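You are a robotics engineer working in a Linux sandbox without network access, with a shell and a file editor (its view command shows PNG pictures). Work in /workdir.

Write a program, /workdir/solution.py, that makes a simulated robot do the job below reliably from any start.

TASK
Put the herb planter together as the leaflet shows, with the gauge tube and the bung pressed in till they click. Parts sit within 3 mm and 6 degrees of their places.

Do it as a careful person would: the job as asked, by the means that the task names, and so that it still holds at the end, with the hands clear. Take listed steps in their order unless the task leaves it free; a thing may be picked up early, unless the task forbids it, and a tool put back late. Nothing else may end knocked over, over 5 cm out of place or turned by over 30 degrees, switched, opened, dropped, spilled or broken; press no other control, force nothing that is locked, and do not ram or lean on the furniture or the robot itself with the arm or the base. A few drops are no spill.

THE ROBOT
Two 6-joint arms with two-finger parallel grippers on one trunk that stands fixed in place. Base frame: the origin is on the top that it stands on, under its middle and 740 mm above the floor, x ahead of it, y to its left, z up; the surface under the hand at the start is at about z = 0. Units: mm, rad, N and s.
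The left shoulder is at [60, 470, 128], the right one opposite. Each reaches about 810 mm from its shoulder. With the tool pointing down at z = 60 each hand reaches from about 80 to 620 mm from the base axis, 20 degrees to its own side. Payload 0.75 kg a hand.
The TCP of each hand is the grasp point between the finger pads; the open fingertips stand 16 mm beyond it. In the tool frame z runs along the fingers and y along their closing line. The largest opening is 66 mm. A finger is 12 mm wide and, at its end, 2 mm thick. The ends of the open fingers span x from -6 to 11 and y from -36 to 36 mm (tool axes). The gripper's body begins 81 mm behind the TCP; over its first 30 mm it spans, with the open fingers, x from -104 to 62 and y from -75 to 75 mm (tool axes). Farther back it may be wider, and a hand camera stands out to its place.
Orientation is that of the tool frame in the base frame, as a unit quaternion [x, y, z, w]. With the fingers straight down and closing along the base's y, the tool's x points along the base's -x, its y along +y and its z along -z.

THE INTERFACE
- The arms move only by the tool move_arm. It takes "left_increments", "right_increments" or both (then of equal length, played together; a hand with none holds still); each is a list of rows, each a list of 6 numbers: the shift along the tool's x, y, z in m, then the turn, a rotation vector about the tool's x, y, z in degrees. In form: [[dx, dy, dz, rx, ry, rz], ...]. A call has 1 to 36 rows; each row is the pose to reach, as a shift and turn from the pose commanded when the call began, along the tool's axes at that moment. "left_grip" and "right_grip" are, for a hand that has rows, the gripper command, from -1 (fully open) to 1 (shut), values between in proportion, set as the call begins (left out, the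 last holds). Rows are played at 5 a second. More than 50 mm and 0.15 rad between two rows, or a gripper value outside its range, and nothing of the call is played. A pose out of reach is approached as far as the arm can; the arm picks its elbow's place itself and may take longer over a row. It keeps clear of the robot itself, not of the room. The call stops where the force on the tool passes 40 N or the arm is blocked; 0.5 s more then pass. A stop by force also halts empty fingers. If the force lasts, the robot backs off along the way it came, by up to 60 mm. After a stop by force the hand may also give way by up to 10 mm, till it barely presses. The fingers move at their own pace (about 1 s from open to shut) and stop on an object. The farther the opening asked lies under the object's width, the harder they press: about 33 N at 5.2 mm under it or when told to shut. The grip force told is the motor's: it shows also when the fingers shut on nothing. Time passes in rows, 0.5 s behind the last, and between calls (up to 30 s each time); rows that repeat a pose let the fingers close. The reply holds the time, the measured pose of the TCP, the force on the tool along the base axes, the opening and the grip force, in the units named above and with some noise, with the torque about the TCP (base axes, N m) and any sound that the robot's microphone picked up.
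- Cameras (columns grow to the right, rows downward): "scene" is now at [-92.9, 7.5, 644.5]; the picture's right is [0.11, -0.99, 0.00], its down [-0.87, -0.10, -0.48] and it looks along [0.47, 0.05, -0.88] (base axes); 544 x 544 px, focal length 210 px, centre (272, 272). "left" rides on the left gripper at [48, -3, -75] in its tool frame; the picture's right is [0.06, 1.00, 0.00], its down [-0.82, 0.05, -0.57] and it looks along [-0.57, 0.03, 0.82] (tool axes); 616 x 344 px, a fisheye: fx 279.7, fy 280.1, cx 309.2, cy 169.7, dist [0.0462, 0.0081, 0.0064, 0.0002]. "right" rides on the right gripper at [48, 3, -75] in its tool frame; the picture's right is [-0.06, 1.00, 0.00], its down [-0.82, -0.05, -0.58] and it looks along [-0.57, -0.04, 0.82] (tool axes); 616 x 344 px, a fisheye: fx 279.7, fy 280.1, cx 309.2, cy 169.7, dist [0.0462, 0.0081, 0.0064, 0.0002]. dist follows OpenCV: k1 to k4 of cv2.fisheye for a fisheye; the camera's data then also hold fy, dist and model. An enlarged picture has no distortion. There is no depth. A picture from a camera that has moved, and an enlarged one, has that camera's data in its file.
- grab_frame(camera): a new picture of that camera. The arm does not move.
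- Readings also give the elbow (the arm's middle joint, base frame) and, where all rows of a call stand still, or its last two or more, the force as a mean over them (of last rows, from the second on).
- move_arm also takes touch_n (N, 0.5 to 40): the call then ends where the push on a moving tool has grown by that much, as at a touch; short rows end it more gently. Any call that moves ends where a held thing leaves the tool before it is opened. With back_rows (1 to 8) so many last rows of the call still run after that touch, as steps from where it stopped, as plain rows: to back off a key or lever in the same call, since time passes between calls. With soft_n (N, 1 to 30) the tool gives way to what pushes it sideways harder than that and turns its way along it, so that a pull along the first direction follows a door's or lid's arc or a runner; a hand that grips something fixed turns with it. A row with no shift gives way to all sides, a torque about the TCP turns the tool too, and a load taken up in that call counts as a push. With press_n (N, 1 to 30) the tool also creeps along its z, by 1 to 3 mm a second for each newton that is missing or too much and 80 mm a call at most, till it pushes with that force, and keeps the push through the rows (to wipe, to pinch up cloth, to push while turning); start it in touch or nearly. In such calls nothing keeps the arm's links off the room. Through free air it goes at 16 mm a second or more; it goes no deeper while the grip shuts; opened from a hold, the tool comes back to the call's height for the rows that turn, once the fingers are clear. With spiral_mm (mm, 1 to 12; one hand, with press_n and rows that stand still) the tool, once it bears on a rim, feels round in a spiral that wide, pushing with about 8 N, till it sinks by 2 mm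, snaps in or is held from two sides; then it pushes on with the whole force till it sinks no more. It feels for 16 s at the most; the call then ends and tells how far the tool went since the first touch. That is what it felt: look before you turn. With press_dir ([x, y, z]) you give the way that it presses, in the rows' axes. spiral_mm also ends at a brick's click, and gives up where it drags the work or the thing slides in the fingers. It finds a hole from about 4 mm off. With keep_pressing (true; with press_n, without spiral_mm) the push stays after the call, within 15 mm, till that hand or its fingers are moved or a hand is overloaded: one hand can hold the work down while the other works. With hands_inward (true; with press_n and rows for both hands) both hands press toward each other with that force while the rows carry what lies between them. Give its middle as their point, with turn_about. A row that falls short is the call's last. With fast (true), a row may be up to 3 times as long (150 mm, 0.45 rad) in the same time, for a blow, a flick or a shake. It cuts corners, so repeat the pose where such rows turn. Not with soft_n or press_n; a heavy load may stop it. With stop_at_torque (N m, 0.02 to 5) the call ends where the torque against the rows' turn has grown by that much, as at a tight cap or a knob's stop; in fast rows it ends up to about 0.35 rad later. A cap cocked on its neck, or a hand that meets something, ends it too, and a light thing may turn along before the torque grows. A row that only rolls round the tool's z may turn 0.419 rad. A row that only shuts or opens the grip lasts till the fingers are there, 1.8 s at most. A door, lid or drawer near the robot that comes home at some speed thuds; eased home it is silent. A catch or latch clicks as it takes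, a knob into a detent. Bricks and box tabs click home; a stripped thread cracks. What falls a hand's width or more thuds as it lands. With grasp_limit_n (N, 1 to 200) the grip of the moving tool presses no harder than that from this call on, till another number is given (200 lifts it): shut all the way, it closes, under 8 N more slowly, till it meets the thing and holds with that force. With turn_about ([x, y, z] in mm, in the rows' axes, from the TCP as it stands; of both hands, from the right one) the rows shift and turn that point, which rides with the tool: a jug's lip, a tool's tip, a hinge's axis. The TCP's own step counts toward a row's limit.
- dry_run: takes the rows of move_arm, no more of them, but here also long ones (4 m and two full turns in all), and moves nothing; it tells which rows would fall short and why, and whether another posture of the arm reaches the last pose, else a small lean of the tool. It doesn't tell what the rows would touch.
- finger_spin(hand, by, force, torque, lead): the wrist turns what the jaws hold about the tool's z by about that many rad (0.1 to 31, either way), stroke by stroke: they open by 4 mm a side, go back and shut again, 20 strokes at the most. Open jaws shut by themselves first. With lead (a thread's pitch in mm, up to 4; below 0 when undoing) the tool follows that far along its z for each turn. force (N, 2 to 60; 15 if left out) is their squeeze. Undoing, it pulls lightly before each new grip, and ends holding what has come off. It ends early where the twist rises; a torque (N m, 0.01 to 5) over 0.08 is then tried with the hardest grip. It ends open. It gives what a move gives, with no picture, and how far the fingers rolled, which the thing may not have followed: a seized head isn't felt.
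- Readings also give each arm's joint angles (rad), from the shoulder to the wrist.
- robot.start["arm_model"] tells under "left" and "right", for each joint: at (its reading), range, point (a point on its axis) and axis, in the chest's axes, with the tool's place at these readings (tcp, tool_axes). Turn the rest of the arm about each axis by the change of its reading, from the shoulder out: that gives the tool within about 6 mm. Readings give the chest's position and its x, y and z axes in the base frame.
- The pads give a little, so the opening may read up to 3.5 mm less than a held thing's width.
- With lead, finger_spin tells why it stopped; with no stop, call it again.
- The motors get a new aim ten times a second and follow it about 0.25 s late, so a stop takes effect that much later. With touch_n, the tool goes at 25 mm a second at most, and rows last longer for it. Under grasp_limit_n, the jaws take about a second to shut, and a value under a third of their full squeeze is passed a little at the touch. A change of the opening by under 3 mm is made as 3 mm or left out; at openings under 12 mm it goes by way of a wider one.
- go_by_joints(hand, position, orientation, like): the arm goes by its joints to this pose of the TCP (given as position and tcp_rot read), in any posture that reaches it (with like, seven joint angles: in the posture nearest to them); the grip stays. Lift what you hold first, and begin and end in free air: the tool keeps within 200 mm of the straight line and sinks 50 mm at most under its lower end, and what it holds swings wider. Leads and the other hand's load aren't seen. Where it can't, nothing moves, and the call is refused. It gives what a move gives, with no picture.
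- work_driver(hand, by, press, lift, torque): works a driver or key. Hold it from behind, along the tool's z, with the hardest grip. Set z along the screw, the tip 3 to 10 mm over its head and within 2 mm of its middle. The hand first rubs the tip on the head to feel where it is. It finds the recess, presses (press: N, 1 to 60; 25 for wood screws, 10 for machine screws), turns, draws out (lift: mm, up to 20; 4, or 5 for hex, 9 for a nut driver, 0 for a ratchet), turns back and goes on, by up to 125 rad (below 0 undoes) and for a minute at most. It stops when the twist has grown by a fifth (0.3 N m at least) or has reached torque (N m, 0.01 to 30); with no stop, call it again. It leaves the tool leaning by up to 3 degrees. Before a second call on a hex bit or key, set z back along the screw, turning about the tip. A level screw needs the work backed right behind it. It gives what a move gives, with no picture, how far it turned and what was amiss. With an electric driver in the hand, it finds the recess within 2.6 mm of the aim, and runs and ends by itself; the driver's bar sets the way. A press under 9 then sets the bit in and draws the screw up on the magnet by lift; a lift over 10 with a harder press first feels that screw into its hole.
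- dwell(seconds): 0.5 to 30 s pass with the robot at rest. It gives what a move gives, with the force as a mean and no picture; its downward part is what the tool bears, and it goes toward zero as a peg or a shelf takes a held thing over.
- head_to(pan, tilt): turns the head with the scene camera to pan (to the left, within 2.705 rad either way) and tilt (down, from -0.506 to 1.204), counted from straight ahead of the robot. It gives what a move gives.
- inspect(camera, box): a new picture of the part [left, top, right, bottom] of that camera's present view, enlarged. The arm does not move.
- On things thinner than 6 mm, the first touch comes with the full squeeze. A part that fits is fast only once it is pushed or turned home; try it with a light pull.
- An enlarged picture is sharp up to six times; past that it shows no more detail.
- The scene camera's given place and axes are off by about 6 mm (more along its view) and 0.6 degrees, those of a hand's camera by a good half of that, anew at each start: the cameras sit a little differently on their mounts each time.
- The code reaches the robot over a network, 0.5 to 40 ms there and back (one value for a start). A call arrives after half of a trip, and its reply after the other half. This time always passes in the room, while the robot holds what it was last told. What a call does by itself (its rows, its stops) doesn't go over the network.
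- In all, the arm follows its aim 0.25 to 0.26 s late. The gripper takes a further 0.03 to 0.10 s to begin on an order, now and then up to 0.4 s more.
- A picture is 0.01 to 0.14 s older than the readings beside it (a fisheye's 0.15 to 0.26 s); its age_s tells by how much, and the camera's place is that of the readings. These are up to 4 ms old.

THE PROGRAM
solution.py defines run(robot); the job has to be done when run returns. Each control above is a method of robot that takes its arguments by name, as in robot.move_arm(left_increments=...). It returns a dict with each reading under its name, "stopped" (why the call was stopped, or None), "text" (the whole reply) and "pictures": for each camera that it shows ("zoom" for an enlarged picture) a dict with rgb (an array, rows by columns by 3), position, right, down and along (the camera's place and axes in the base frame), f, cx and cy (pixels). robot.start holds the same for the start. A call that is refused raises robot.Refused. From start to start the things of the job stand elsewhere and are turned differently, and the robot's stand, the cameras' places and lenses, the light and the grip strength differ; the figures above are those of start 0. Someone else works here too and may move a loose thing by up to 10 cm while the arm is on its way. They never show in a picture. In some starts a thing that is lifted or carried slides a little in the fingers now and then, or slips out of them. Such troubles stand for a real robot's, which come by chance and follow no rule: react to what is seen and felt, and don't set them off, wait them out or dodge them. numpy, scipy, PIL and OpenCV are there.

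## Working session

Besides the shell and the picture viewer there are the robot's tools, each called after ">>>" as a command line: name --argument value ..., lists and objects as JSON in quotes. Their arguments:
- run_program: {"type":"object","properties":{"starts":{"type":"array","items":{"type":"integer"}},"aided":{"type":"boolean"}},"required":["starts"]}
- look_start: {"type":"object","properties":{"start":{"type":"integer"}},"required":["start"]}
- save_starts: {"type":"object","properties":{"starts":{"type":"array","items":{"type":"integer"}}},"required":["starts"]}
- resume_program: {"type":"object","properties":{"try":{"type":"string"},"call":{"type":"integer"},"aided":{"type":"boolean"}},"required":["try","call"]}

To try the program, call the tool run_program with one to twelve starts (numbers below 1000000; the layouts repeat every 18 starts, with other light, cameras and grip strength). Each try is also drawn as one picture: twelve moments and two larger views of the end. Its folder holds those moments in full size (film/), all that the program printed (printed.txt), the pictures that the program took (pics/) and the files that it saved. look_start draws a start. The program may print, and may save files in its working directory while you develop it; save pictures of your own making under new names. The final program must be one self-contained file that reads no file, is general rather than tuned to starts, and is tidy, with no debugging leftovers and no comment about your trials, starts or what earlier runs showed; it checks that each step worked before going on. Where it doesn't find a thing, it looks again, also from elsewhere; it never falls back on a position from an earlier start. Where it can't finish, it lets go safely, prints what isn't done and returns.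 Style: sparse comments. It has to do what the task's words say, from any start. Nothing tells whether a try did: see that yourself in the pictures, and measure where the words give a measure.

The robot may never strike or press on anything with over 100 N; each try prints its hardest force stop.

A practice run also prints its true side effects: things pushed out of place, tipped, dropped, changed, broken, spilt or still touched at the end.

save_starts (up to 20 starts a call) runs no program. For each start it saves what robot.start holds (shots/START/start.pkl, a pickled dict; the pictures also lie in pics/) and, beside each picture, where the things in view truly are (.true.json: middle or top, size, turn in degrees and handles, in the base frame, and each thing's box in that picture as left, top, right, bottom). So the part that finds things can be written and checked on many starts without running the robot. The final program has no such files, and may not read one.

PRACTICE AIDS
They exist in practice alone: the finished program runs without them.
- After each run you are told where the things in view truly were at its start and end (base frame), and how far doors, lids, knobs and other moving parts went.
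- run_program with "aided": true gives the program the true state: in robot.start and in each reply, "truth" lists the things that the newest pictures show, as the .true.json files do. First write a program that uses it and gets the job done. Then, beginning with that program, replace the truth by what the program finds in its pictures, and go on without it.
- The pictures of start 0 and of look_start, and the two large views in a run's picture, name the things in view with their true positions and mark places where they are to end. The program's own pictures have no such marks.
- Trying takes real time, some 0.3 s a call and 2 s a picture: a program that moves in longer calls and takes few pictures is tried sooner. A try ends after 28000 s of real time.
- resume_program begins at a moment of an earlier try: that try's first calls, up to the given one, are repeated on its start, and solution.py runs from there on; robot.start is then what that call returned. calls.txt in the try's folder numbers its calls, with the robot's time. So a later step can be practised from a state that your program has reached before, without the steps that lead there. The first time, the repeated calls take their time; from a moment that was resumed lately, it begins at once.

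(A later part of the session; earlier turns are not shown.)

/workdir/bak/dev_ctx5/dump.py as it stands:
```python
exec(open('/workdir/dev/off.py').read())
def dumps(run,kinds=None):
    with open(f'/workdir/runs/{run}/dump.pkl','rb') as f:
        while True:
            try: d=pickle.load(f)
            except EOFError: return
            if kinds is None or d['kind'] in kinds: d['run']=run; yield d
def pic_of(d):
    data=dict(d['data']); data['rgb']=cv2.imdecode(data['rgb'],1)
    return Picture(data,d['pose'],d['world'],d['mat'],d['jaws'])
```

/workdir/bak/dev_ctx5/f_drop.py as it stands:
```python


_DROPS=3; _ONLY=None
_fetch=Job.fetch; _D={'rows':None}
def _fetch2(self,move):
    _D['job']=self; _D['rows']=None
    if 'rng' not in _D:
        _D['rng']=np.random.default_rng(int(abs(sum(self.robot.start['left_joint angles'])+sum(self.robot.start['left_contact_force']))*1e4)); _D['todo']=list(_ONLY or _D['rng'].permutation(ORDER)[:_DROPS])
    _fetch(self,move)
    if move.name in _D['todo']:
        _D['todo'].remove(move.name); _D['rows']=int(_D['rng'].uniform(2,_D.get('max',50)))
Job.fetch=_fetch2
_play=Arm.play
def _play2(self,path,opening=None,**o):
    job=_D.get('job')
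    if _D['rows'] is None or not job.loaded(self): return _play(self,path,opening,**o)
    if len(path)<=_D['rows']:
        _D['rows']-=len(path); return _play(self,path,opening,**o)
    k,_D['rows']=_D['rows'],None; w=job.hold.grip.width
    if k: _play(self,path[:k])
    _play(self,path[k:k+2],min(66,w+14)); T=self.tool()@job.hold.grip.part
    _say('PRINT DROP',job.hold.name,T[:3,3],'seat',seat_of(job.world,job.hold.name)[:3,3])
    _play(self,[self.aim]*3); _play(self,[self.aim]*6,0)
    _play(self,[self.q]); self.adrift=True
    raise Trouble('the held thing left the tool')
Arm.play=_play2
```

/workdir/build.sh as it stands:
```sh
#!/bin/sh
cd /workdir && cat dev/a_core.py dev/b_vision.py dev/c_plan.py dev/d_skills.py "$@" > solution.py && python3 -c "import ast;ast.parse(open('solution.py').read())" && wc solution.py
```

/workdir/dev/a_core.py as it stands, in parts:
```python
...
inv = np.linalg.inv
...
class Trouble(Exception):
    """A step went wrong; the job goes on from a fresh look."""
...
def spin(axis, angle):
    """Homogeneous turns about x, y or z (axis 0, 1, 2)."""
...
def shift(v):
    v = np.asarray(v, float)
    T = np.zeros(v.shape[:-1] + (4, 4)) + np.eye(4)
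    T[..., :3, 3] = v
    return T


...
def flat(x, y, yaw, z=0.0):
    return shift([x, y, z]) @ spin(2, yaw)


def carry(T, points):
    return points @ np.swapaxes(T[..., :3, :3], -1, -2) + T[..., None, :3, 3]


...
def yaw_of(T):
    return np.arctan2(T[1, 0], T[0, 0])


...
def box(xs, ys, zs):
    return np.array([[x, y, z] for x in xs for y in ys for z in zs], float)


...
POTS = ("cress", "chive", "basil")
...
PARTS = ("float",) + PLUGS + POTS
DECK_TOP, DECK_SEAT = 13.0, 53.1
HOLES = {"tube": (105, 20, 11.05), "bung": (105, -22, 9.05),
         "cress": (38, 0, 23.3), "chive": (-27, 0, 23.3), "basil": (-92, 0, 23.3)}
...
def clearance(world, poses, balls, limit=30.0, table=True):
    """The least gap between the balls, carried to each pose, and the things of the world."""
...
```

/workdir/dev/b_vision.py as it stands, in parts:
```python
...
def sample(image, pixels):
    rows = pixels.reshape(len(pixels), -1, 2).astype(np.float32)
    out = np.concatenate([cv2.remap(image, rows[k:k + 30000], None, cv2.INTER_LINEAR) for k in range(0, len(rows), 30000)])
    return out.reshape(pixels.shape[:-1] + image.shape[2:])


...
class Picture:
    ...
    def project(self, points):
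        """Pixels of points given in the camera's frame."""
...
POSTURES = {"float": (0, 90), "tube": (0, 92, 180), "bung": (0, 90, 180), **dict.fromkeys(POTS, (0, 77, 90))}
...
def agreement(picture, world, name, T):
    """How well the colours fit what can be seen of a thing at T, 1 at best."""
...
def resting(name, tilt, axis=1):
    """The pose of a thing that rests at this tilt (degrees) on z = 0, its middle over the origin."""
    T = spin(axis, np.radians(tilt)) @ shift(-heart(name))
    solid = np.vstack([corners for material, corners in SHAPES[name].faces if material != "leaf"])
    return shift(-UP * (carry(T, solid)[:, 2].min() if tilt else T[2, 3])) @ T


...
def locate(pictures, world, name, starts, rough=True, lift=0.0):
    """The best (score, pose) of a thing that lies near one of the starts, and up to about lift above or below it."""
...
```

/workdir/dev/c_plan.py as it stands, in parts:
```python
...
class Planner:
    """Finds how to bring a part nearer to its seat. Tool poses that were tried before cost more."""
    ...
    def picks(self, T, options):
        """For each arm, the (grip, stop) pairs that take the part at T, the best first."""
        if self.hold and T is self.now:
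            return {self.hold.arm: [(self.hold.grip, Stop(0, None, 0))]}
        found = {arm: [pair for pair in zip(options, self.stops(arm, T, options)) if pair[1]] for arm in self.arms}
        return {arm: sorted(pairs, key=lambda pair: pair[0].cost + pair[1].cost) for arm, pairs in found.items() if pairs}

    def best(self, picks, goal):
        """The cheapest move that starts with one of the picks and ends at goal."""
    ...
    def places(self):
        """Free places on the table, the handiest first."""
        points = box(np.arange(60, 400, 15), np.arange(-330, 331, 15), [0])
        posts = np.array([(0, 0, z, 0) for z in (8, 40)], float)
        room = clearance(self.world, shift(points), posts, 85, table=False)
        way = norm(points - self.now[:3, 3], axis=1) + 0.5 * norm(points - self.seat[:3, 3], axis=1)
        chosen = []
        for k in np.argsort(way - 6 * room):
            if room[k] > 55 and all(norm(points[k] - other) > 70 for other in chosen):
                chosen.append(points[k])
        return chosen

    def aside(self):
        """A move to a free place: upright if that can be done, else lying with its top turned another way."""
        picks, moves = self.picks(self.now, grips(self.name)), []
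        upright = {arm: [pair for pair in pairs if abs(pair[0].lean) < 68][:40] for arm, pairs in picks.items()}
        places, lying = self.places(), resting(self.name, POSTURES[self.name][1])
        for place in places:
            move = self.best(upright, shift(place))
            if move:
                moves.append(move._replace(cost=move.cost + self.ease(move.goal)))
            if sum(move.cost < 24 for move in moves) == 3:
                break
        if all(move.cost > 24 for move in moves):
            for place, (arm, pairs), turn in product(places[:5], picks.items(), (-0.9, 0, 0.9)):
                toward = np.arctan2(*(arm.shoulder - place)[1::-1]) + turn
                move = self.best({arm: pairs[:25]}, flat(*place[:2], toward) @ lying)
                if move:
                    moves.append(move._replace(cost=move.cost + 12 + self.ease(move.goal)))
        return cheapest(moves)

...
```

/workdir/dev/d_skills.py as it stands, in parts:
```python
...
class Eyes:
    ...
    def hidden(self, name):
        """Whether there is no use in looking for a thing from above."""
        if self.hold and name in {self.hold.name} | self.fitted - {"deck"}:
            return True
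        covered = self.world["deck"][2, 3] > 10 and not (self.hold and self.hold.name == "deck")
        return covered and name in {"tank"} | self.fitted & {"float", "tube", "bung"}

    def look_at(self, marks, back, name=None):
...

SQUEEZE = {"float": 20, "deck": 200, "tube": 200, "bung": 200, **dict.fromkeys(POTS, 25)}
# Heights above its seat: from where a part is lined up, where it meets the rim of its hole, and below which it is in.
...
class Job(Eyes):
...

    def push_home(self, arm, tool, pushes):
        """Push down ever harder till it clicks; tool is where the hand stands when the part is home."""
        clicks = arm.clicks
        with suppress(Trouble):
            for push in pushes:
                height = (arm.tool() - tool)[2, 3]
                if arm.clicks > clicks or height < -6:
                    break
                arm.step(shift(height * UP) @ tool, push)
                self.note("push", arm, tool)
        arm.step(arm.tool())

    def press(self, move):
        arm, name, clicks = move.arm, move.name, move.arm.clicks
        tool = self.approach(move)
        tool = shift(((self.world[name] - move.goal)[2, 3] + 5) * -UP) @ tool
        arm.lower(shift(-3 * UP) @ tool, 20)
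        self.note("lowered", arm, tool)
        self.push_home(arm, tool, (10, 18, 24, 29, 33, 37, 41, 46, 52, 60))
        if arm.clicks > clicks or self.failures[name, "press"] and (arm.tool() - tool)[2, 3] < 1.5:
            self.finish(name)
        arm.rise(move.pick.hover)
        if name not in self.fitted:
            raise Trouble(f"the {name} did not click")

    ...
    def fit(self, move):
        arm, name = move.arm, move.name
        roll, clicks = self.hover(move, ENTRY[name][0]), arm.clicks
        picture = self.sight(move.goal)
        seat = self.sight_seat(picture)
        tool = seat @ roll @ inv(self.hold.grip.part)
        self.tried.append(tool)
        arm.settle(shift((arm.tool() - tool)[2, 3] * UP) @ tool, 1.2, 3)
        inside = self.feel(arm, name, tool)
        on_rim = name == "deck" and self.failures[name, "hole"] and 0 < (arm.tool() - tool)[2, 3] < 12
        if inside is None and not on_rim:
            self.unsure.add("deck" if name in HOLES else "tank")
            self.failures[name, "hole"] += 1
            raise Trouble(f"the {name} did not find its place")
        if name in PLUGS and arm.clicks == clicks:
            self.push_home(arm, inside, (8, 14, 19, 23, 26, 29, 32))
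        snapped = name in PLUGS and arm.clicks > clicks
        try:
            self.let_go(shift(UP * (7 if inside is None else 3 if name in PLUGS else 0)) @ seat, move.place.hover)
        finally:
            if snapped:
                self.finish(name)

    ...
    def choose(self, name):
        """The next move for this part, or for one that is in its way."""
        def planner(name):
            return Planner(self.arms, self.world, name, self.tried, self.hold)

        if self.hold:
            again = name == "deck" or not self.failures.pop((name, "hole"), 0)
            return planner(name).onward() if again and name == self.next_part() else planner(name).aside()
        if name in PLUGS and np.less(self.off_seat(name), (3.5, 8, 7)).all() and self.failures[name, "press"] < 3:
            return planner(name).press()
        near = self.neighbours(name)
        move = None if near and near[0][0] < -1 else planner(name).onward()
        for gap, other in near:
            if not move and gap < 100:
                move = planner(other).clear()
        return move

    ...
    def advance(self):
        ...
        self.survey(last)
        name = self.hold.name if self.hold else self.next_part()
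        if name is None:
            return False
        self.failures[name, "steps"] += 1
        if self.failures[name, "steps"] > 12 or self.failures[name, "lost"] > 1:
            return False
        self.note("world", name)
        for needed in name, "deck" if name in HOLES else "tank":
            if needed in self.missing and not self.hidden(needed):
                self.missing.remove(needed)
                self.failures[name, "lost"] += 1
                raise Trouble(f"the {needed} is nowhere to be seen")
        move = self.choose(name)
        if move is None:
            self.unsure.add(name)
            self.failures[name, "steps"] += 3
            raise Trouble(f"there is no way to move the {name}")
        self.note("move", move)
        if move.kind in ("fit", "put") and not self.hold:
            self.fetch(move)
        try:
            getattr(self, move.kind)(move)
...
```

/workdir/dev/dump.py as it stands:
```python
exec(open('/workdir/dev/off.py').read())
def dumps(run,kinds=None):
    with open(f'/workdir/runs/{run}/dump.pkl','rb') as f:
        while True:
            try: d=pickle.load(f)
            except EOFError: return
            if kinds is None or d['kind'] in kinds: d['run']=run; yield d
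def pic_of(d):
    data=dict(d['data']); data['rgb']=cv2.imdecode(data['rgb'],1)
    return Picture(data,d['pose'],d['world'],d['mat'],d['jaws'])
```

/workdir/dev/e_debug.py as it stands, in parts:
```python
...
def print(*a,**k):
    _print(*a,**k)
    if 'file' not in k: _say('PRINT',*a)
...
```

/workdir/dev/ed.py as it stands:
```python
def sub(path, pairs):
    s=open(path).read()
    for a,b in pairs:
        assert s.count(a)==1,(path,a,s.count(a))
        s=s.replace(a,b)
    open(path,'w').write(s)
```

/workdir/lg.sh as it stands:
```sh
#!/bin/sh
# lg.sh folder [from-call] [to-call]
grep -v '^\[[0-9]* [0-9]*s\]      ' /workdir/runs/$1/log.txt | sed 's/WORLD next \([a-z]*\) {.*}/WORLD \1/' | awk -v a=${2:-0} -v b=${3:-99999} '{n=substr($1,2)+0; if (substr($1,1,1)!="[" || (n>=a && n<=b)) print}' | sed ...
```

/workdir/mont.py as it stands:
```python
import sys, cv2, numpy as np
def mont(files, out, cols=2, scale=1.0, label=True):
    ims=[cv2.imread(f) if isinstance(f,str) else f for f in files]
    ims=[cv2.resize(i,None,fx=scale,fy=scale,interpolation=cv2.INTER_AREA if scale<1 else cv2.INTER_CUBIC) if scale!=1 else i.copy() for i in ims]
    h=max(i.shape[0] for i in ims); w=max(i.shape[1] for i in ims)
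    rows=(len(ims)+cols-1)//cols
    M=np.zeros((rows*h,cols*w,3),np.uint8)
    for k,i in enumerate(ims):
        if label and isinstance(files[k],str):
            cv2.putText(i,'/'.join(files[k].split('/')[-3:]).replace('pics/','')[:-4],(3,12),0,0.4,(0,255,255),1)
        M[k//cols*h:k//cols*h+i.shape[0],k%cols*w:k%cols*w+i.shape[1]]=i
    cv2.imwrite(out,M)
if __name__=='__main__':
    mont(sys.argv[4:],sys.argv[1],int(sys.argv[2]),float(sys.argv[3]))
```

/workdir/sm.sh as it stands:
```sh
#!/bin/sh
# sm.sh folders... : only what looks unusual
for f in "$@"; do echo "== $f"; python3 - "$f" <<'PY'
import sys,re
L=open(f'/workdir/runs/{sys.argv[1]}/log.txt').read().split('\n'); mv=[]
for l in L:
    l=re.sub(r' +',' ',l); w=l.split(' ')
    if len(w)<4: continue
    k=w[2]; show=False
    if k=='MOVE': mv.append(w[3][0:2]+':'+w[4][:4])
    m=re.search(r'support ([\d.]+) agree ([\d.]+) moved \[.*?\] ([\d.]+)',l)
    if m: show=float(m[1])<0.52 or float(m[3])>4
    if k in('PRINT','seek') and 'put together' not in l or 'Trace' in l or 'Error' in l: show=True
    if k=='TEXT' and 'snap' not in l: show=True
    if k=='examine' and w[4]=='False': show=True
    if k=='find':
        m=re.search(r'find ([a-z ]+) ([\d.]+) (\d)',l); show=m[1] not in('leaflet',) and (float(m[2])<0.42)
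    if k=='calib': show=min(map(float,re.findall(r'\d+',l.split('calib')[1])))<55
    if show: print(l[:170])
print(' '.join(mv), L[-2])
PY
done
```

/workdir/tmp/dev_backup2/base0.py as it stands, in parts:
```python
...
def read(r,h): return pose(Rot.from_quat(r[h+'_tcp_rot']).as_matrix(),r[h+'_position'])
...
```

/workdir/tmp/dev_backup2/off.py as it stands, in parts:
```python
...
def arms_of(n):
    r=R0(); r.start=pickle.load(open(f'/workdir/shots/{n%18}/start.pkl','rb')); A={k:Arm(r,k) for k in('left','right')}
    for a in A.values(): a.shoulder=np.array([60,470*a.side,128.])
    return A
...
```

```bash
cd /workdir; ./sm.sh 022_start44 022_start48 022_start45 | cut -c1-150; ./lg.sh 022_start44 190 420 140 | grep -v "^\[[0-9]* [0-9]*s\] \(grasp\|shut\|entry\|lowered\|push\)" | head -50
```

```text
== 022_start44
[204 322s] PRINT DROP deck [236.9 -33.2 125.4] seat [228.1 -32.9 53.1]
[207 325s] PRINT the held thing left the tool
[418 567s] TEXT stopped in row 2 (right hand): the force on the tool passed its limit at 40 N (the readings are from after the stop); the commanded po
[418 567s] PRINT the right arm: stopped in row 2 (right hand): the force on the tool passed its limit at 40 N (the readings are from after the stop); 
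[442 594s] PRINT the bung did not find its place
[460 625s] held bung support 0.92 agree 0.89 moved [ 1.3 -0.1 4. ] 5.9 d042_held_bung.jpg
[513 696s] TEXT stopped in row 2 (right hand): the force on the tool passed its limit at 40 N (the readings are from after the stop); the commanded po
[513 696s] PRINT the right arm: stopped in row 2 (right hand): the force on the tool passed its limit at 40 N (the readings are from after the stop); 
[538 730s] TEXT stopped in row 2 (right hand): the force on the tool passed its limit at 40 N (the readings are from after the stop); the commanded po
[538 730s] PRINT the right arm: stopped in row 2 (right hand): the force on the tool passed its limit at 40 N (the readings are from after the stop); 
[560 757s] TEXT stopped in row 2 (right hand): the force on the tool passed its limit at 43 N (the readings are from after the stop); the commanded po
[560 757s] PRINT the right arm: stopped in row 2 (right hand): the force on the tool passed its limit at 43 N (the readings are from after the stop); 
[626 833s] base deck support 0.48 agree 0.23 moved [1. 0.9 0. ] 1.4 d061_base_deck.jpg
[632 840s] TEXT stopped in row 2 (right hand): the force on the tool passed its limit at 40 N (the readings are from after the stop); the commanded po
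[632 840s] PRINT the right arm: stopped in row 2 (right hand): the force on the tool passed its limit at 40 N (the readings are from after the stop); 
[656 868s] PRINT the bung did not find its place
[735 977s] TEXT stopped in row 2 (right hand): the force on the tool passed its limit at 40 N (the readings are from after the stop); the commanded po
[735 977s] PRINT the right arm: stopped in row 2 (right hand): the force on the tool passed its limit at 40 N (the readings are from after the stop); 
[773 1014s] PRINT not done: bung, cress, chive, basil
pu:floa fi:floa fi:deck fi:deck fi:tube pu:bung fi:bung fi:bung pu:bung fi:bung fi:bung fi:bung pu:bung fi:bung fi:bung pu:bung fi:bung [773 1014s] EN
== 022_start48
[214 339s] TEXT heard: thud
[214 339s] PRINT DROP deck [337.9 26.1 130.6] seat [277.5 19.7 53.1]
[217 342s] PRINT the held thing left the tool
[549 724s] PRINT DROP cress [280. -19.9 25.4] seat [278.2 -18.7 26.1]
[552 727s] PRINT the held thing left the tool
[587 780s] PRINT DROP chive [321.9 97.4 99.9] seat [279.4 42.3 26.1]
[590 784s] PRINT the held thing left the tool
[603 802s] find chive 0.33 1 [506.6 128. 61.8] moved 1.1 tilt 143
[603 802s] examine chive False chive err [ 14.9 4.1 -18. ] tilt 143/180 z [0.0, 88.0] d050_exam_chive.jpg
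[606 810s] seek chive [322.3 96.4 20. ] 0.32 [463.9 121.9 -0.3] d051_seek.jpg
[609 815s] seek chive [270. 0. 20.] 0.01 [277.4 111.5 26.1] d052_seek.jpg
[612 820s] seek chive [270. 210. 20.] 0.31 [464. 123.4 0.1] d053_seek.jpg
[615 826s] seek chive [450. 0. 20.] 0.56 [455.9 113.9 57.6] d054_seek.jpg
[621 848s] fetch chive support 0.36 agree 0.72 moved [-1.6 -0.4 0.6] 1.8 d057_fetch_chive.jpg
[621 848s] PRINT the chive is not where it was
[632 861s] find chive 0.39 1 [492.8 124.7 76.6] moved 0.5 tilt 142
[632 861s] examine chive False chive err [-0.3 0.8 -1.8] tilt 142/180 z [0.0, 88.0] d058_exam_chive.jpg
[635 871s] seek chive [492.2 125.2 20. ] 0.23 [459.3 157.6 12.9] d059_seek.jpg
[638 876s] seek chive [450. 210. 20.] 0.00 d060_seek.jpg
[641 880s] seek chive [450. 0. 20.] 0.50 [472.7 116.8 9.8] d061_seek.jpg
[648 907s] fetch chive support 0.31 agree 0.51 moved [-0.3 0.4 0.1] 1.6 d064_fetch_chive.jpg
[674 940s] held chive support 0.73 agree 0.60 moved [-1.9 -1.8 13. ] 28.8 d065_held_chive.jpg
[674 940s] PRINT the chive slid in the fingers
[683 950s] find basil 0.01 0 [266.4 341.3 17.9] moved 2.3 tilt 78
[683 950s] PRINT there is no way to move the chive
[692 960s] find basil 0.01 0 [266.4 340.2 17.5] moved 1.9 tilt 77
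[692 960s] PRINT there is no way to move the chive
[701 971s] find basil 0.04 0 [ 347.7 -182.9 34. ] moved 564.2 tilt 73
[701 971s] PRINT there is no way to move the chive
[710 981s] find basil 0.06 0 [ 283.1 -167.7 34. ] moved 564.3 tilt 73
[724 1002s] PRINT not done: chive, basil
pu:floa fi:floa fi:deck fi:deck sh:tube pu:tube fi:tube fi:bung fi:cres fi:chiv pu:chiv pu:chiv [724 1002s] END cpu 187
== 022_start45
[49 104s] find tank 0.41 0 [220. -29.3 0. ] moved 0.3 tilt 0
[209 342s] PRINT DROP deck [219.9 -29.6 125.1] seat [220. -29.1 53.1]
[212 345s] PRINT the held thing left the tool
[473 649s] TEXT stopped in row 1 (right hand): the force on the tool passed its limit at 40 N (the readings are from after the stop); the commanded po
[508 696s] PRINT DROP cress [223. -67.3 89.7] seat [220.3 -66.6 26.1]
[511 701s] PRINT the held thing left the tool
[519 711s] find cress 0.34 0 [219.2 -68.6 26.3] moved 65.2 tilt 0
[547 750s] TEXT heard: thud
[547 750s] PRINT DROP chive [376.2 222.1 145.8] seat [219.2 -1.7 26.1]
[550 755s] PRINT the held thing left the tool
[560 764s] find cress 0.34 0 [219.2 -68.6 26.3] moved 2.4 tilt 0
[623 842s] find cress 0.37 0 [219.6 -69.9 26.3] moved 1.1 tilt 0
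[646 882s] PRINT DROP basil [282.7 90.6 93.3] seat [218.7 60.9 26.1]
[649 887s] PRINT the held thing left the tool
[659 896s] find cress 0.38 0 [219.6 -69.9 26.3] moved 1.2 tilt 0
[713 969s] find cress 0.38 0 [219.6 -69.9 26.3] moved 1.2 tilt 0
[778 1044s] find cress 0.37 0 [219.6 -70. 26.3] moved 1.2 tilt 0
pu:floa fi:floa fi:deck sh:tube pu:tube fi:tube fi:bung pr:bung fi:cres fi:chiv fi:chiv fi:basi pu:basi fi:basi [778 1044s] END cpu 155
[204 322s] PRINT DROP deck [236.9 -33.2 125.4] seat [228.1 -32.9 53.1]
[207 325s] PRINT the held thing left the tool
[217 338s] find deck 0.85 0 [269.9 -35.7 60.1] moved 78.1 tilt 0
[220 344s] examine deck True [270. -35.6 60.1] moved 0.3 deck err [ 1. -0.6 -0.4] tilt 0/0 z [60.0, 73.0] d020_exam_deck.jpg
[220 344s] WORLD deck d021_world.jpg
[220 344s] MOVE fit deck right to [228.1 -32.9 53.1] tilt 0 cost 3.8 lean 0 open 38 hover 60 80 tooltilt 0
[223 353s] fetch deck support 0.81 agree 0.71 moved [ 0.4 -0.3 0.5] 1.1 d022_fetch_deck.jpg
[241 371s] held deck support 0.90 agree 0.45 moved [-0.1 -0. 0. ] 0.4 d023_held_deck.jpg
[244 371s] base tank support 0.78 agree 0.00 moved [0.1 0.5 0. ] 0.6 d024_base_tank.jpg
[276 406s] examine deck True [228.1 -31.9 53.1] moved 1.1 deck err [ 1.1 -0.9 -0.4] tilt 0/0 z [53.0, 66.0] d025_exam_deck.jpg
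[276 406s] offseat deck [1. 0. 0.]
[276 406s] FITTED deck deck err [ 1.1 -0.9 -0.4] tilt 0/0 z [53.0, 66.0]
[276 406s] WORLD tube d026_world.jpg
[276 406s] MOVE fit tube right to [ 244.2 -137.6 58. ] tilt 0 cost 1.5 lean -5 open 36 hover 40 60 tooltilt 5
[279 416s] fetch tube support 0.86 agree 0.79 moved [ 0.1 -0.2 0.1] 0.3 d027_fetch_tube.jpg
[304 440s] held tube support 0.99 agree 0.79 moved [-0. -0.2 0.3] 0.4 d028_held_tube.jpg
[304 440s] base deck support 0.79 agree 0.69 moved [ 0. -0.4 0.3] 0.6 d029_base_deck.jpg
[323 456s] TEXT heard: snap
[329 463s] FITTED tube tube err [ 2.2 -0.6 -0.5] tilt 0/0 z [58.0, 123.0]
[333 467s] WORLD bung d030_world.jpg
[333 467s] MOVE put bung right to [375. 30. 0.] tilt 0 cost 9.3 lean -55 open 38.8 hover 40 40 tooltilt 55
[336 474s] fetch bung support 0.87 agree 0.95 moved [0.5 0.5 0.5] 1.0 d031_fetch_bung.jpg
[362 502s] held bung support 0.96 agree 0.92 moved [-0. -0. -0.4] 0.4 d032_held_bung.jpg
[382 524s] examine bung True [376.2 32.2 -0.2] moved 2.5 bung err [ 2.2 -0.8 -0.7] tilt 0/0 z [0.0, 23.0] d033_exam_bung.jpg
[382 524s] WORLD bung d034_world.jpg
[382 524s] MOVE fit bung right to [ 202.2 -136. 57. ] tilt 0 cost 4.4 lean -10 open 38.8 hover 40 80 tooltilt 10
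[385 532s] fetch bung support 0.84 agree 0.69 moved [-0. -0.3 0.5] 0.5 d035_fetch_bung.jpg
[412 559s] held bung support 0.92 agree 0.92 moved [-0.1 0. 0.5] 0.5 d036_held_bung.jpg
[412 559s] base deck support 0.67 agree 0.65 moved [0.3 0.2 0.1] 0.4 d037_base_deck.jpg
[418 567s] TEXT stopped in row 2 (right hand): the force on the tool passed its limit at 40 N (the readings are from after the stop); the co
[418 567s] PRINT the right arm: stopped in row 2 (right hand): the force on the tool passed its limit at 40 N (the readings are from after t
```

```bash
cd /workdir; python3 mont.py tmp/m.png 3 0.8 runs/022_start44/d020_exam_deck.jpg runs/022_start44/d025_exam_deck.jpg runs/022_start44/d026_world.jpg runs/022_start48/d050_exam_chive.jpg runs/022_start48/d065_held_chive.jpg $(ls runs/022_start48/*world.jpg | tail -2 | head -1); ./lg.sh 022_start45 455 500 150; ./lg.sh 022_start48 640 730 150
```

```text
[460 639s] grasp err [ 0.1 -0.2 -0.6] [-0.1 -0.1 0.1] F [ 0. 3.8 -1.2] open 0.0 clicks 1
[463 641s] TEXT heard: snap
[464 642s] lowered err [1.6 1. 1.6] [ 0.1 0.4 -0.1] F [2.8 4.8 3.5] open 0.0 clicks 2
[465 643s] push err [1.7 0.6 1.5] [0. 0.4 0.1] F [ 2.6 4.3 11.5] open 0.0 clicks 2
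[466 644s] push err [1.5 0.1 1.6] [-0.1 0.3 0.1] F [ 2.7 1.3 16.4] open 0.0 clicks 2
[467 644s] push err [ 2.2 -0.5 1.1] [-0.1 0.3 0.2] F [ 3.4 4.1 20.3] open 0.0 clicks 2
[468 645s] push err [ 2.3 -0.6 0.9] [-0. 0.1 0.1] F [ 1.7 0.9 21.8] open 0.0 clicks 2
[469 646s] push err [ 2.5 -0.5 0.7] [0.1 0.2 0.2] F [ 2.9 2.8 27.2] open 0.0 clicks 2
[470 647s] push err [ 2.5 -0.5 0.6] [0.1 0.2 0.2] F [ 4.3 6.6 31.2] open 0.0 clicks 2
[471 647s] push err [ 2.5 -0.5 0.5] [0.1 0.2 0.2] F [ 4.1 3.7 32.3] open 0.0 clicks 2
[472 648s] push err [ 2.4 -0.4 0.4] [0.1 0.2 0.3] F [ 3.1 4.1 33.9] open 0.0 clicks 2
[473 649s] TEXT stopped in row 1 (right hand): the force on the tool passed its limit at 40 N (the readings are from after the stop); the commanded po
[474 650s] FITTED bung bung err [ 4.4 1. -0.5] tilt 0/1 z [57.0, 80.0]
[483 661s] WORLD cress d039_world.jpg
[483 661s] MOVE fit cress left to [220.3 -66.6 26.1] tilt 0 cost 5.5 lean -5 open 66.0 hover 40 80 tooltilt 5
[486 670s] fetch cress support 0.79 agree 0.73 moved [ 0.1 -0.4 0.2] 0.7 d040_fetch_cress.jpg
[500 682s] grasp err [ 0.2 -0.2 0.1] [ 0. 0.2 -0. ] F [-0.4 1.9 0.7] open 66.1 clicks 0
[641 880s] leaning chive 0.50 against 0.14 [472.7 116.8 9.8] tilt 12
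[641 880s] seek chive [450. 0. 20.] 0.50 [472.7 116.8 9.8] d061_seek.jpg
[644 885s] leaning chive 0.43 against 0.28 [493. 126.9 75.7] tilt 140
[644 885s] find chive 0.43 1 [493. 126.9 75.7] moved 69.7 tilt 140
[644 885s] examine chive True [493. 126.9 75.7] moved 69.7 chive err [-0.2 -0. -2.2] tilt 140/180 z [0.0, 88.0] d062_exam_chive.jpg
[644 885s] WORLD chive d063_world.jpg
[644 885s] MOVE put chive left to [119.3 130.1 17.5] tilt 77 cost 17.3 lean -125 open 66.0 hover 40 40 tooltilt 48
[648 907s] fetch chive support 0.31 agree 0.51 moved [-0.3 0.4 0.1] 1.6 d064_fetch_chive.jpg
[660 917s] grasp err [0.3 0.2 0.1] [ 0.1 -0. -0.1] F [-7.5 7.1 -0.2] open 66.0 clicks 0
[661 920s] shut err [ 1.2 -0.9 0.6] [-0.1 0.2 -0.1] F [-2.2 1.5 2.9] open 52.4 clicks 0
[674 940s] held chive support 0.73 agree 0.60 moved [-1.9 -1.8 13. ] 28.8 d065_held_chive.jpg
[674 940s] PRINT the chive slid in the fingers
[683 950s] leaning basil 0.05 against 0.04 [ 315.3 -185.4 29.5] tilt 46
[683 950s] find basil 0.01 0 [266.4 341.3 17.9] moved 2.3 tilt 78
[683 950s] WORLD chive d066_world.jpg
[683 950s] PRINT there is no way to move the chive
[692 960s] leaning basil 0.06 against 0.04 [ 314.3 -185.8 30.2] tilt 46
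[692 960s] find basil 0.01 0 [266.4 340.2 17.5] moved 1.9 tilt 77
[692 960s] WORLD chive d067_world.jpg
[692 960s] PRINT there is no way to move the chive
[701 971s] leaning basil 0.06 against 0.04 [ 314.2 -185.8 30.4] tilt 46
[701 971s] find basil 0.04 0 [ 347.7 -182.9 34. ] moved 564.2 tilt 73
[701 971s] WORLD chive d068_world.jpg
[701 971s] PRINT there is no way to move the chive
[710 981s] leaning basil 0.07 against 0.06 [ 338.4 -168.6 27.7] tilt 62
[710 981s] find basil 0.06 0 [ 283.1 -167.7 34. ] moved 564.3 tilt 73
[724 1002s] PRINT not done: chive, basil
[724 1002s] END cpu 187
```

View /workdir/tmp/m.png

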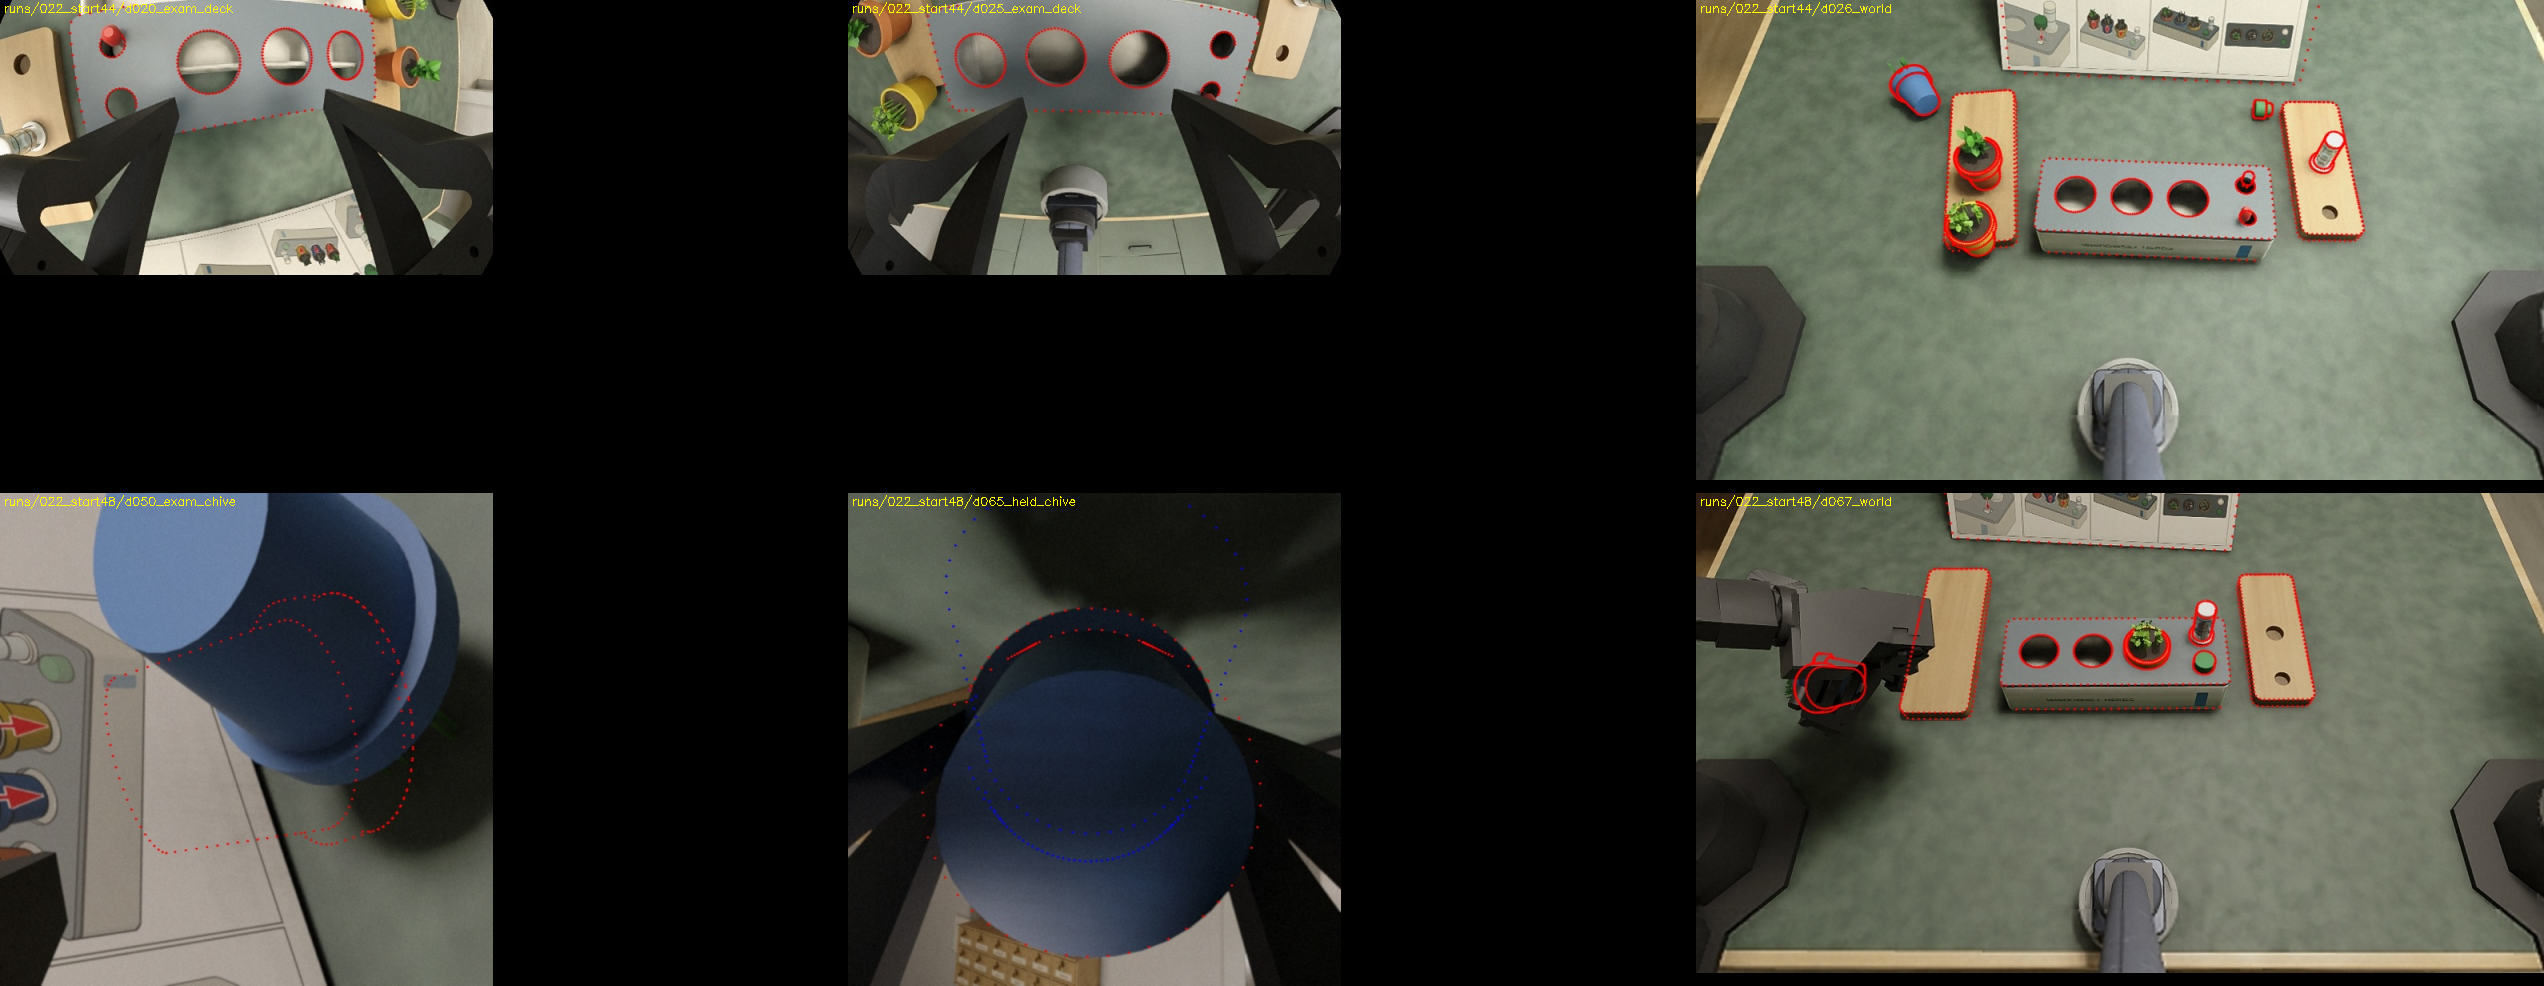

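```bash
cd /workdir; grep -h "held" runs/02[012]*/log.txt | sed 's/  */ /g' | awk '{x=$0; sub(/.*\] /,"",x); split(x,a," "); if (a[1]+0>3) print}' | grep support | cut -c1-130; echo; grep -l "slid in" runs/0[12]*/log.txt; grep -B14 "cress slid" runs/022_start37/log.txt | sed 's/  */ /g' | cut -c1-150; cat > tmp/a6.py <<'EOF'
exec(open('/workdir/dev/dump.py').read())
import os
runs=sorted(os.path.basename(p) for p in glob.glob('/workdir/runs/01[7-9]_*')+glob.glob('/workdir/runs/02*')); o=[]
for run in runs:
    last=None
    for d in dumps(run,['world','exam']):
        if d['kind']=='exam':
            if d['name']=='deck': last=d
            continue
        if d['name']=='tube' and d['world']['deck'][2,3]>40:
            W=d['world']; p=pic_of(d); tip=carry(W['float'],box([0],[0],[76,80,84]))
            red=lambda p: sample(p.odds['red'],p.project(carry(inv(p.pose),tip))[None]).mean()/255
            o.append(f"{run[:3]}/{run[9:]} {agreement(p,W,'float',W['float']):.2f} {red(p):.2f} {locate([p],W,'float',[W['float']],rough=False)[0]:.2f}"); break
print(' | '.join(o))
EOF
python3 tmp/a6.py
```

```text
[507 728s] held bung support 0.92 agree 0.84 moved [ 1.4 0.3 -3. ] 3.4 d043_held_bung.jpg
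[467 622s] held cress support 0.76 agree 0.83 moved [ 0.1 -0.3 -6.8] 6.9 d040_held_cress.jpg
[139 240s] held float support 0.99 agree 0.34 moved [0.5 0.3 3.4] 3.5 d014_held_float.jpg
[144 268s] held float support 0.99 agree 0.48 moved [-0.3 -0.2 3.8] 3.9 d014_held_float.jpg
[189 307s] held float support 0.99 agree 0.78 moved [ 0. -0.4 3.3] 3.3 d018_held_float.jpg
[382 548s] held bung support 0.90 agree 0.85 moved [-0.3 -1.8 -3.5] 4.1 d033_held_bung.jpg
[542 750s] held cress support 0.77 agree 0.60 moved [-0.8 -6.3 -0.8] 14.3 d048_held_cress.jpg
[460 625s] held bung support 0.92 agree 0.89 moved [ 1.3 -0.1 4. ] 5.9 d042_held_bung.jpg
[556 752s] held bung support 0.93 agree 0.94 moved [-0.5 -0.5 3.1] 3.2 d053_held_bung.jpg
[674 940s] held chive support 0.73 agree 0.60 moved [-1.9 -1.8 13. ] 28.8 d065_held_chive.jpg

runs/018_start51/log.txt
runs/022_start37/log.txt
runs/022_start48/log.txt
[508 697s] leaning cress 0.45 against 0.37 [168.9 -7.3 40.5] tilt 21
[508 697s] find cress 0.37 0 [157.7 -8.4 26.3] moved 43.5 tilt 0
[511 706s] examine deck True [147.1 27.6 53.1] moved 0.6 deck err [-5.9 -1.4 -0.4] tilt 0/0 z [53.0, 66.0] d044_exam_deck.jpg
[514 709s] leaning cress 0.48 against 0.37 [170.3 -8.3 27.1] tilt 16
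[514 709s] find cress 0.48 1 [170.3 -8.3 27.1] moved 45.1 tilt 16
[514 709s] examine cress True [170.3 -8.3 27.1] moved 45.1 cress err [-5.1 -2. -0.6] tilt 16/0 z [26.0, 114.0] d045_exam_cress.jpg
[514 709s] offseat cress [ 5.5 1. 16.4]
[514 709s] WORLD next cress {'leaflet': 0.4, 'gauge board': 0.8, 'seedling board': 0.62, 'tank': 0.45, 'chive': 0.61, 'basil': 0.59, 'float': 0.66, 't
[514 709s] cress err [-5.1 -2. -0.6] tilt 16/0 z [26.0, 114.0]
[514 709s] MOVE fit cress left to [157.5 -8.9 26.1] tilt 0 cost 10.0 lean -15 open 66.0 hover 80 80 tooltilt 15
[517 722s] fetch cress support 0.53 agree 0.44 moved [-0.5 0.1 1.1] 1.2 d047_fetch_cress.jpg
[530 734s] grasp err [ 0.1 0.3 -0. ] [0. 0.1 0.2] F [-1.6 2.1 1.7] open 65.9 clicks 0
[531 736s] shut err [ 1.4 0.3 -0.4] [0. 0.2 0.1] F [-1.7 2.8 2.5] open 52.6 clicks 0
[542 750s] held cress support 0.77 agree 0.60 moved [-0.8 -6.3 -0.8] 14.3 d048_held_cress.jpg
[542 750s] PRINT the cress slid in the fingers
017/40 0.83 1.00 0.57 | 017/43 0.86 1.00 0.63 | 017/44 0.80 1.00 0.63 | 017/46 0.82 1.00 0.61 | 018/36 0.80 1.00 0.64 | 018/37 0.83 1.00 0.65 | 018/38 0.83 1.00 0.61 | 018/39 0.84 1.00 0.60 | 018/47 0.80 1.00 0.65 | 018/48 0.81 1.00 0.67 | 018/49 0.80 1.00 0.61 | 018/50 0.82 1.00 0.67 | 018/51 0.79 1.00 0.60 | 018/52 0.79 1.00 0.63 | 018/53 0.81 1.00 0.64 | 019/36 0.81 1.00 0.63 | 019/53 0.78 1.00 0.57 | 020/54 0.79 0.99 0.58 | 020/55 0.81 1.00 0.61 | 020/56 0.77 1.00 0.65 | 020/57 0.83 1.00 0.60 | 020/58 0.78 1.00 0.57 | 020/59 0.82 1.00 0.66 | 021/41 0.81 1.00 0.66 | 021/42 0.80 1.00 0.65 | 021/45 0.84 1.00 0.64 | 021/55 0.78 1.00 0.65 | 021/56 0.80 1.00 0.64 | 021/58 0.77 1.00 0.58 | 022/37 0.81 1.00 0.64 | 022/40 0.81 1.00 0.58 | 022/41 0.80 1.00 0.68 | 022/44 0.00 0.00 0.00 | 022/45 0.82 1.00 0.60 | 022/48 0.82 1.00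 0.67
```

```bash
cd /workdir; cat > tmp/e6.py <<'EOF'
import sys; sys.path.insert(0,'dev')
from ed import sub
sub('dev/c_plan.py',[
("""        points = box(np.arange(60, 400, 15), np.arange(-330, 331, 15), [0])
        posts = np.array([(0, 0, z, 0) for z in (8, 40)], float)
        room = clearance(self.world, shift(points), posts, 85, table=False)
""","""        points, turn = box(np.arange(60, 400, 15), np.arange(-330, 331, 15), [0]), spin(2, yaw_of(self.now))
        posts = box(np.linspace(-110, 110, 7) if self.name == "deck" else [0], [0], (8, 40))
        room = clearance(self.world, shift(points) @ turn, np.pad(posts, ((0, 0), (0, 1))), 85, table=False)
"""),
("""        return chosen

    def aside""","""        return [shift(point) @ turn for point in chosen]

    def aside"""),
("""        places, lying = self.places(), resting(self.name, POSTURES[self.name][1])
        for place in places:
            move = self.best(upright, shift(place))
""","""        places = self.places()
        for place in places:
            move = self.best(upright, place)
"""),
("""        if all(move.cost > 24 for move in moves):
            for place, (arm, pairs), turn in product(places[:5], picks.items(), (-0.9, 0, 0.9)):
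                toward = np.arctan2(*(arm.shoulder - place)[1::-1]) + turn
                move = self.best({arm: pairs[:25]}, flat(*place[:2], toward) @ lying)
""","""        if self.name in PARTS and all(move.cost > 24 for move in moves):
            lying = resting(self.name, max(POSTURES[self.name][1], abs(self.hold.grip.lean) - 50 if self.hold else 0))
            for place, (arm, pairs), turn in product(places[:5], picks.items(), (-0.9, 0, 0.9)):
                toward = np.arctan2(*(arm.shoulder - place[:3, 3])[1::-1]) + turn
                move = self.best({arm: pairs[:25]}, flat(*place[:2, 3], toward) @ lying)
"""),
])
sub('dev/d_skills.py',[
("dict.fromkeys(POTS, 25)}","dict.fromkeys(POTS, 30)}"),
("""        covered = self.world["deck"][2, 3] > 10 and not (self.hold and self.hold.name == "deck")
        return covered and name in {"tank"} | self.fitted & {"float", "tube", "bung"}
""","""        height = 0 if self.hold and self.hold.name == "deck" else self.world["deck"][2, 3]
        if name == "float" and abs(height - DECK_SEAT) < 3.5:
            return "tube" in self.fitted
        return height > 10 and name in {"tank"} | self.fitted & {"float", "tube", "bung"}
"""),
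("""        self.push_home(arm, tool, (10, 18, 24, 29, 33, 37, 41, 46, 52, 60))
""","""        self.push_home(arm, tool, (10, 18, 24, 29, 33, 37, 41, 46, 52, 60), clicks)
"""),
('''    def push_home(self, arm, tool, pushes):
        """Push down ever harder till it clicks; tool is where the hand stands when the part is home."""
        clicks = arm.clicks
''','''    def push_home(self, arm, tool, pushes, clicks):
        """Push down ever harder till there is a new click; tool is where the hand stands when the part is home."""
'''),
("self.push_home(arm, inside, (8, 14, 19, 23, 26, 29, 32))","self.push_home(arm, inside, (8, 14, 19, 23, 26, 29, 32), clicks)"),
("""        for needed in name, "deck" if name in HOLES else "tank":
            if needed in self.missing and not self.hidden(needed):
                self.missing.remove(needed)
                self.failures[name, "lost"] += 1
                raise Trouble(f"the {needed} is nowhere to be seen")
        move = self.choose(name)
""","""        move = self.choose(name)
"""),
("""        if self.hold:
            again = name == "deck" or""","""        if name == "float" and self.hidden("tank") and not self.hold:
            self.fitted.discard("deck")
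            return planner("deck").aside()
        for needed in name, "deck" if name in HOLES else "tank":
            if needed in self.missing and not self.hidden(needed):
                self.missing.remove(needed)
                self.failures[name, "lost"] += 1
                raise Trouble(f"the {needed} is nowhere to be seen")
        if self.hold:
            again = name == "deck" or"""),
])
EOF
python3 tmp/e6.py; ./build.sh dev/e_debug.py; grep -n "" runs/022_start44/calls.txt | sed -n '274,278p' | cut -c1-150; grep -n "" runs/022_start48/calls.txt | sed -n '673,675p' | cut -c1-150
cat > tmp/a5.py <<'EOF'
exec(open('/workdir/dev/dump.py').read())
import os
for run in ['022_start44','018_start48','018_start37','017_start40','018_start39','021_start42','018_start49','018_start50']:
    d=[d for d in dumps(run,['world']) if d['name']=='tube'][0]; W=d['world']; A=list(arms_of(int(run[9:])).values())
    t=time.time(); m=Planner(A,W,'deck').aside(); print(run,m and (m.kind,round(m.cost,1),m.goal[:3,3],W['deck'][:3,3]),round(time.time()-t,1))
EOF
python3 tmp/a5.py
```

```text
 1848 11744 95833 solution.py
274:274 405.5 s grab_frame
275:275 405.5 s inspect
276:276 405.6 s inspect
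277:277 415.3 s move_arm
278:278 416.1 s move_arm
673:673 939.6 s move_arm
674:674 939.6 s inspect
675:675 943.9 s move_arm
022_start44 ('put', np.float64(7.2), array([120., -15.,   0.]), array([228.07, -31.91,  53.1 ])) 0.5
018_start48 ('put', np.float64(7.2), array([150., -75.,   0.]), array([277.95,  19.36,  53.1 ])) 0.5
018_start37 ('put', np.float64(7.5), array([300.,  30.,   0.]), array([152.4 ,  25.17,  53.1 ])) 0.4
017_start40 ('put', np.float64(7.6), array([285.,  75.,   0.]), array([114.94,  68.8 ,  53.1 ])) 0.4
018_start39 ('put', np.float64(7.2), array([ 375., -330.,    0.]), array([130.09,   1.91,  53.1 ])) 0.5
021_start42 ('put', np.float64(7.2), array([240., -75.,   0.]), array([126.55, -82.62,  53.1 ])) 0.5
018_start49 ('put', np.float64(7.2), array([ 105., -180.,    0.]), array([192.35, -13.72,  53.1 ])) 0.5
018_start50 ('put', np.float64(7.2), array([105., -15.,   0.]), array([210.44, -41.46,  53.1 ])) 0.7
```

```bash
cd /workdir; ./build.sh dev/e_debug.py dev/f_drop.py
```

```text
 1874 11813 97082 solution.py
```

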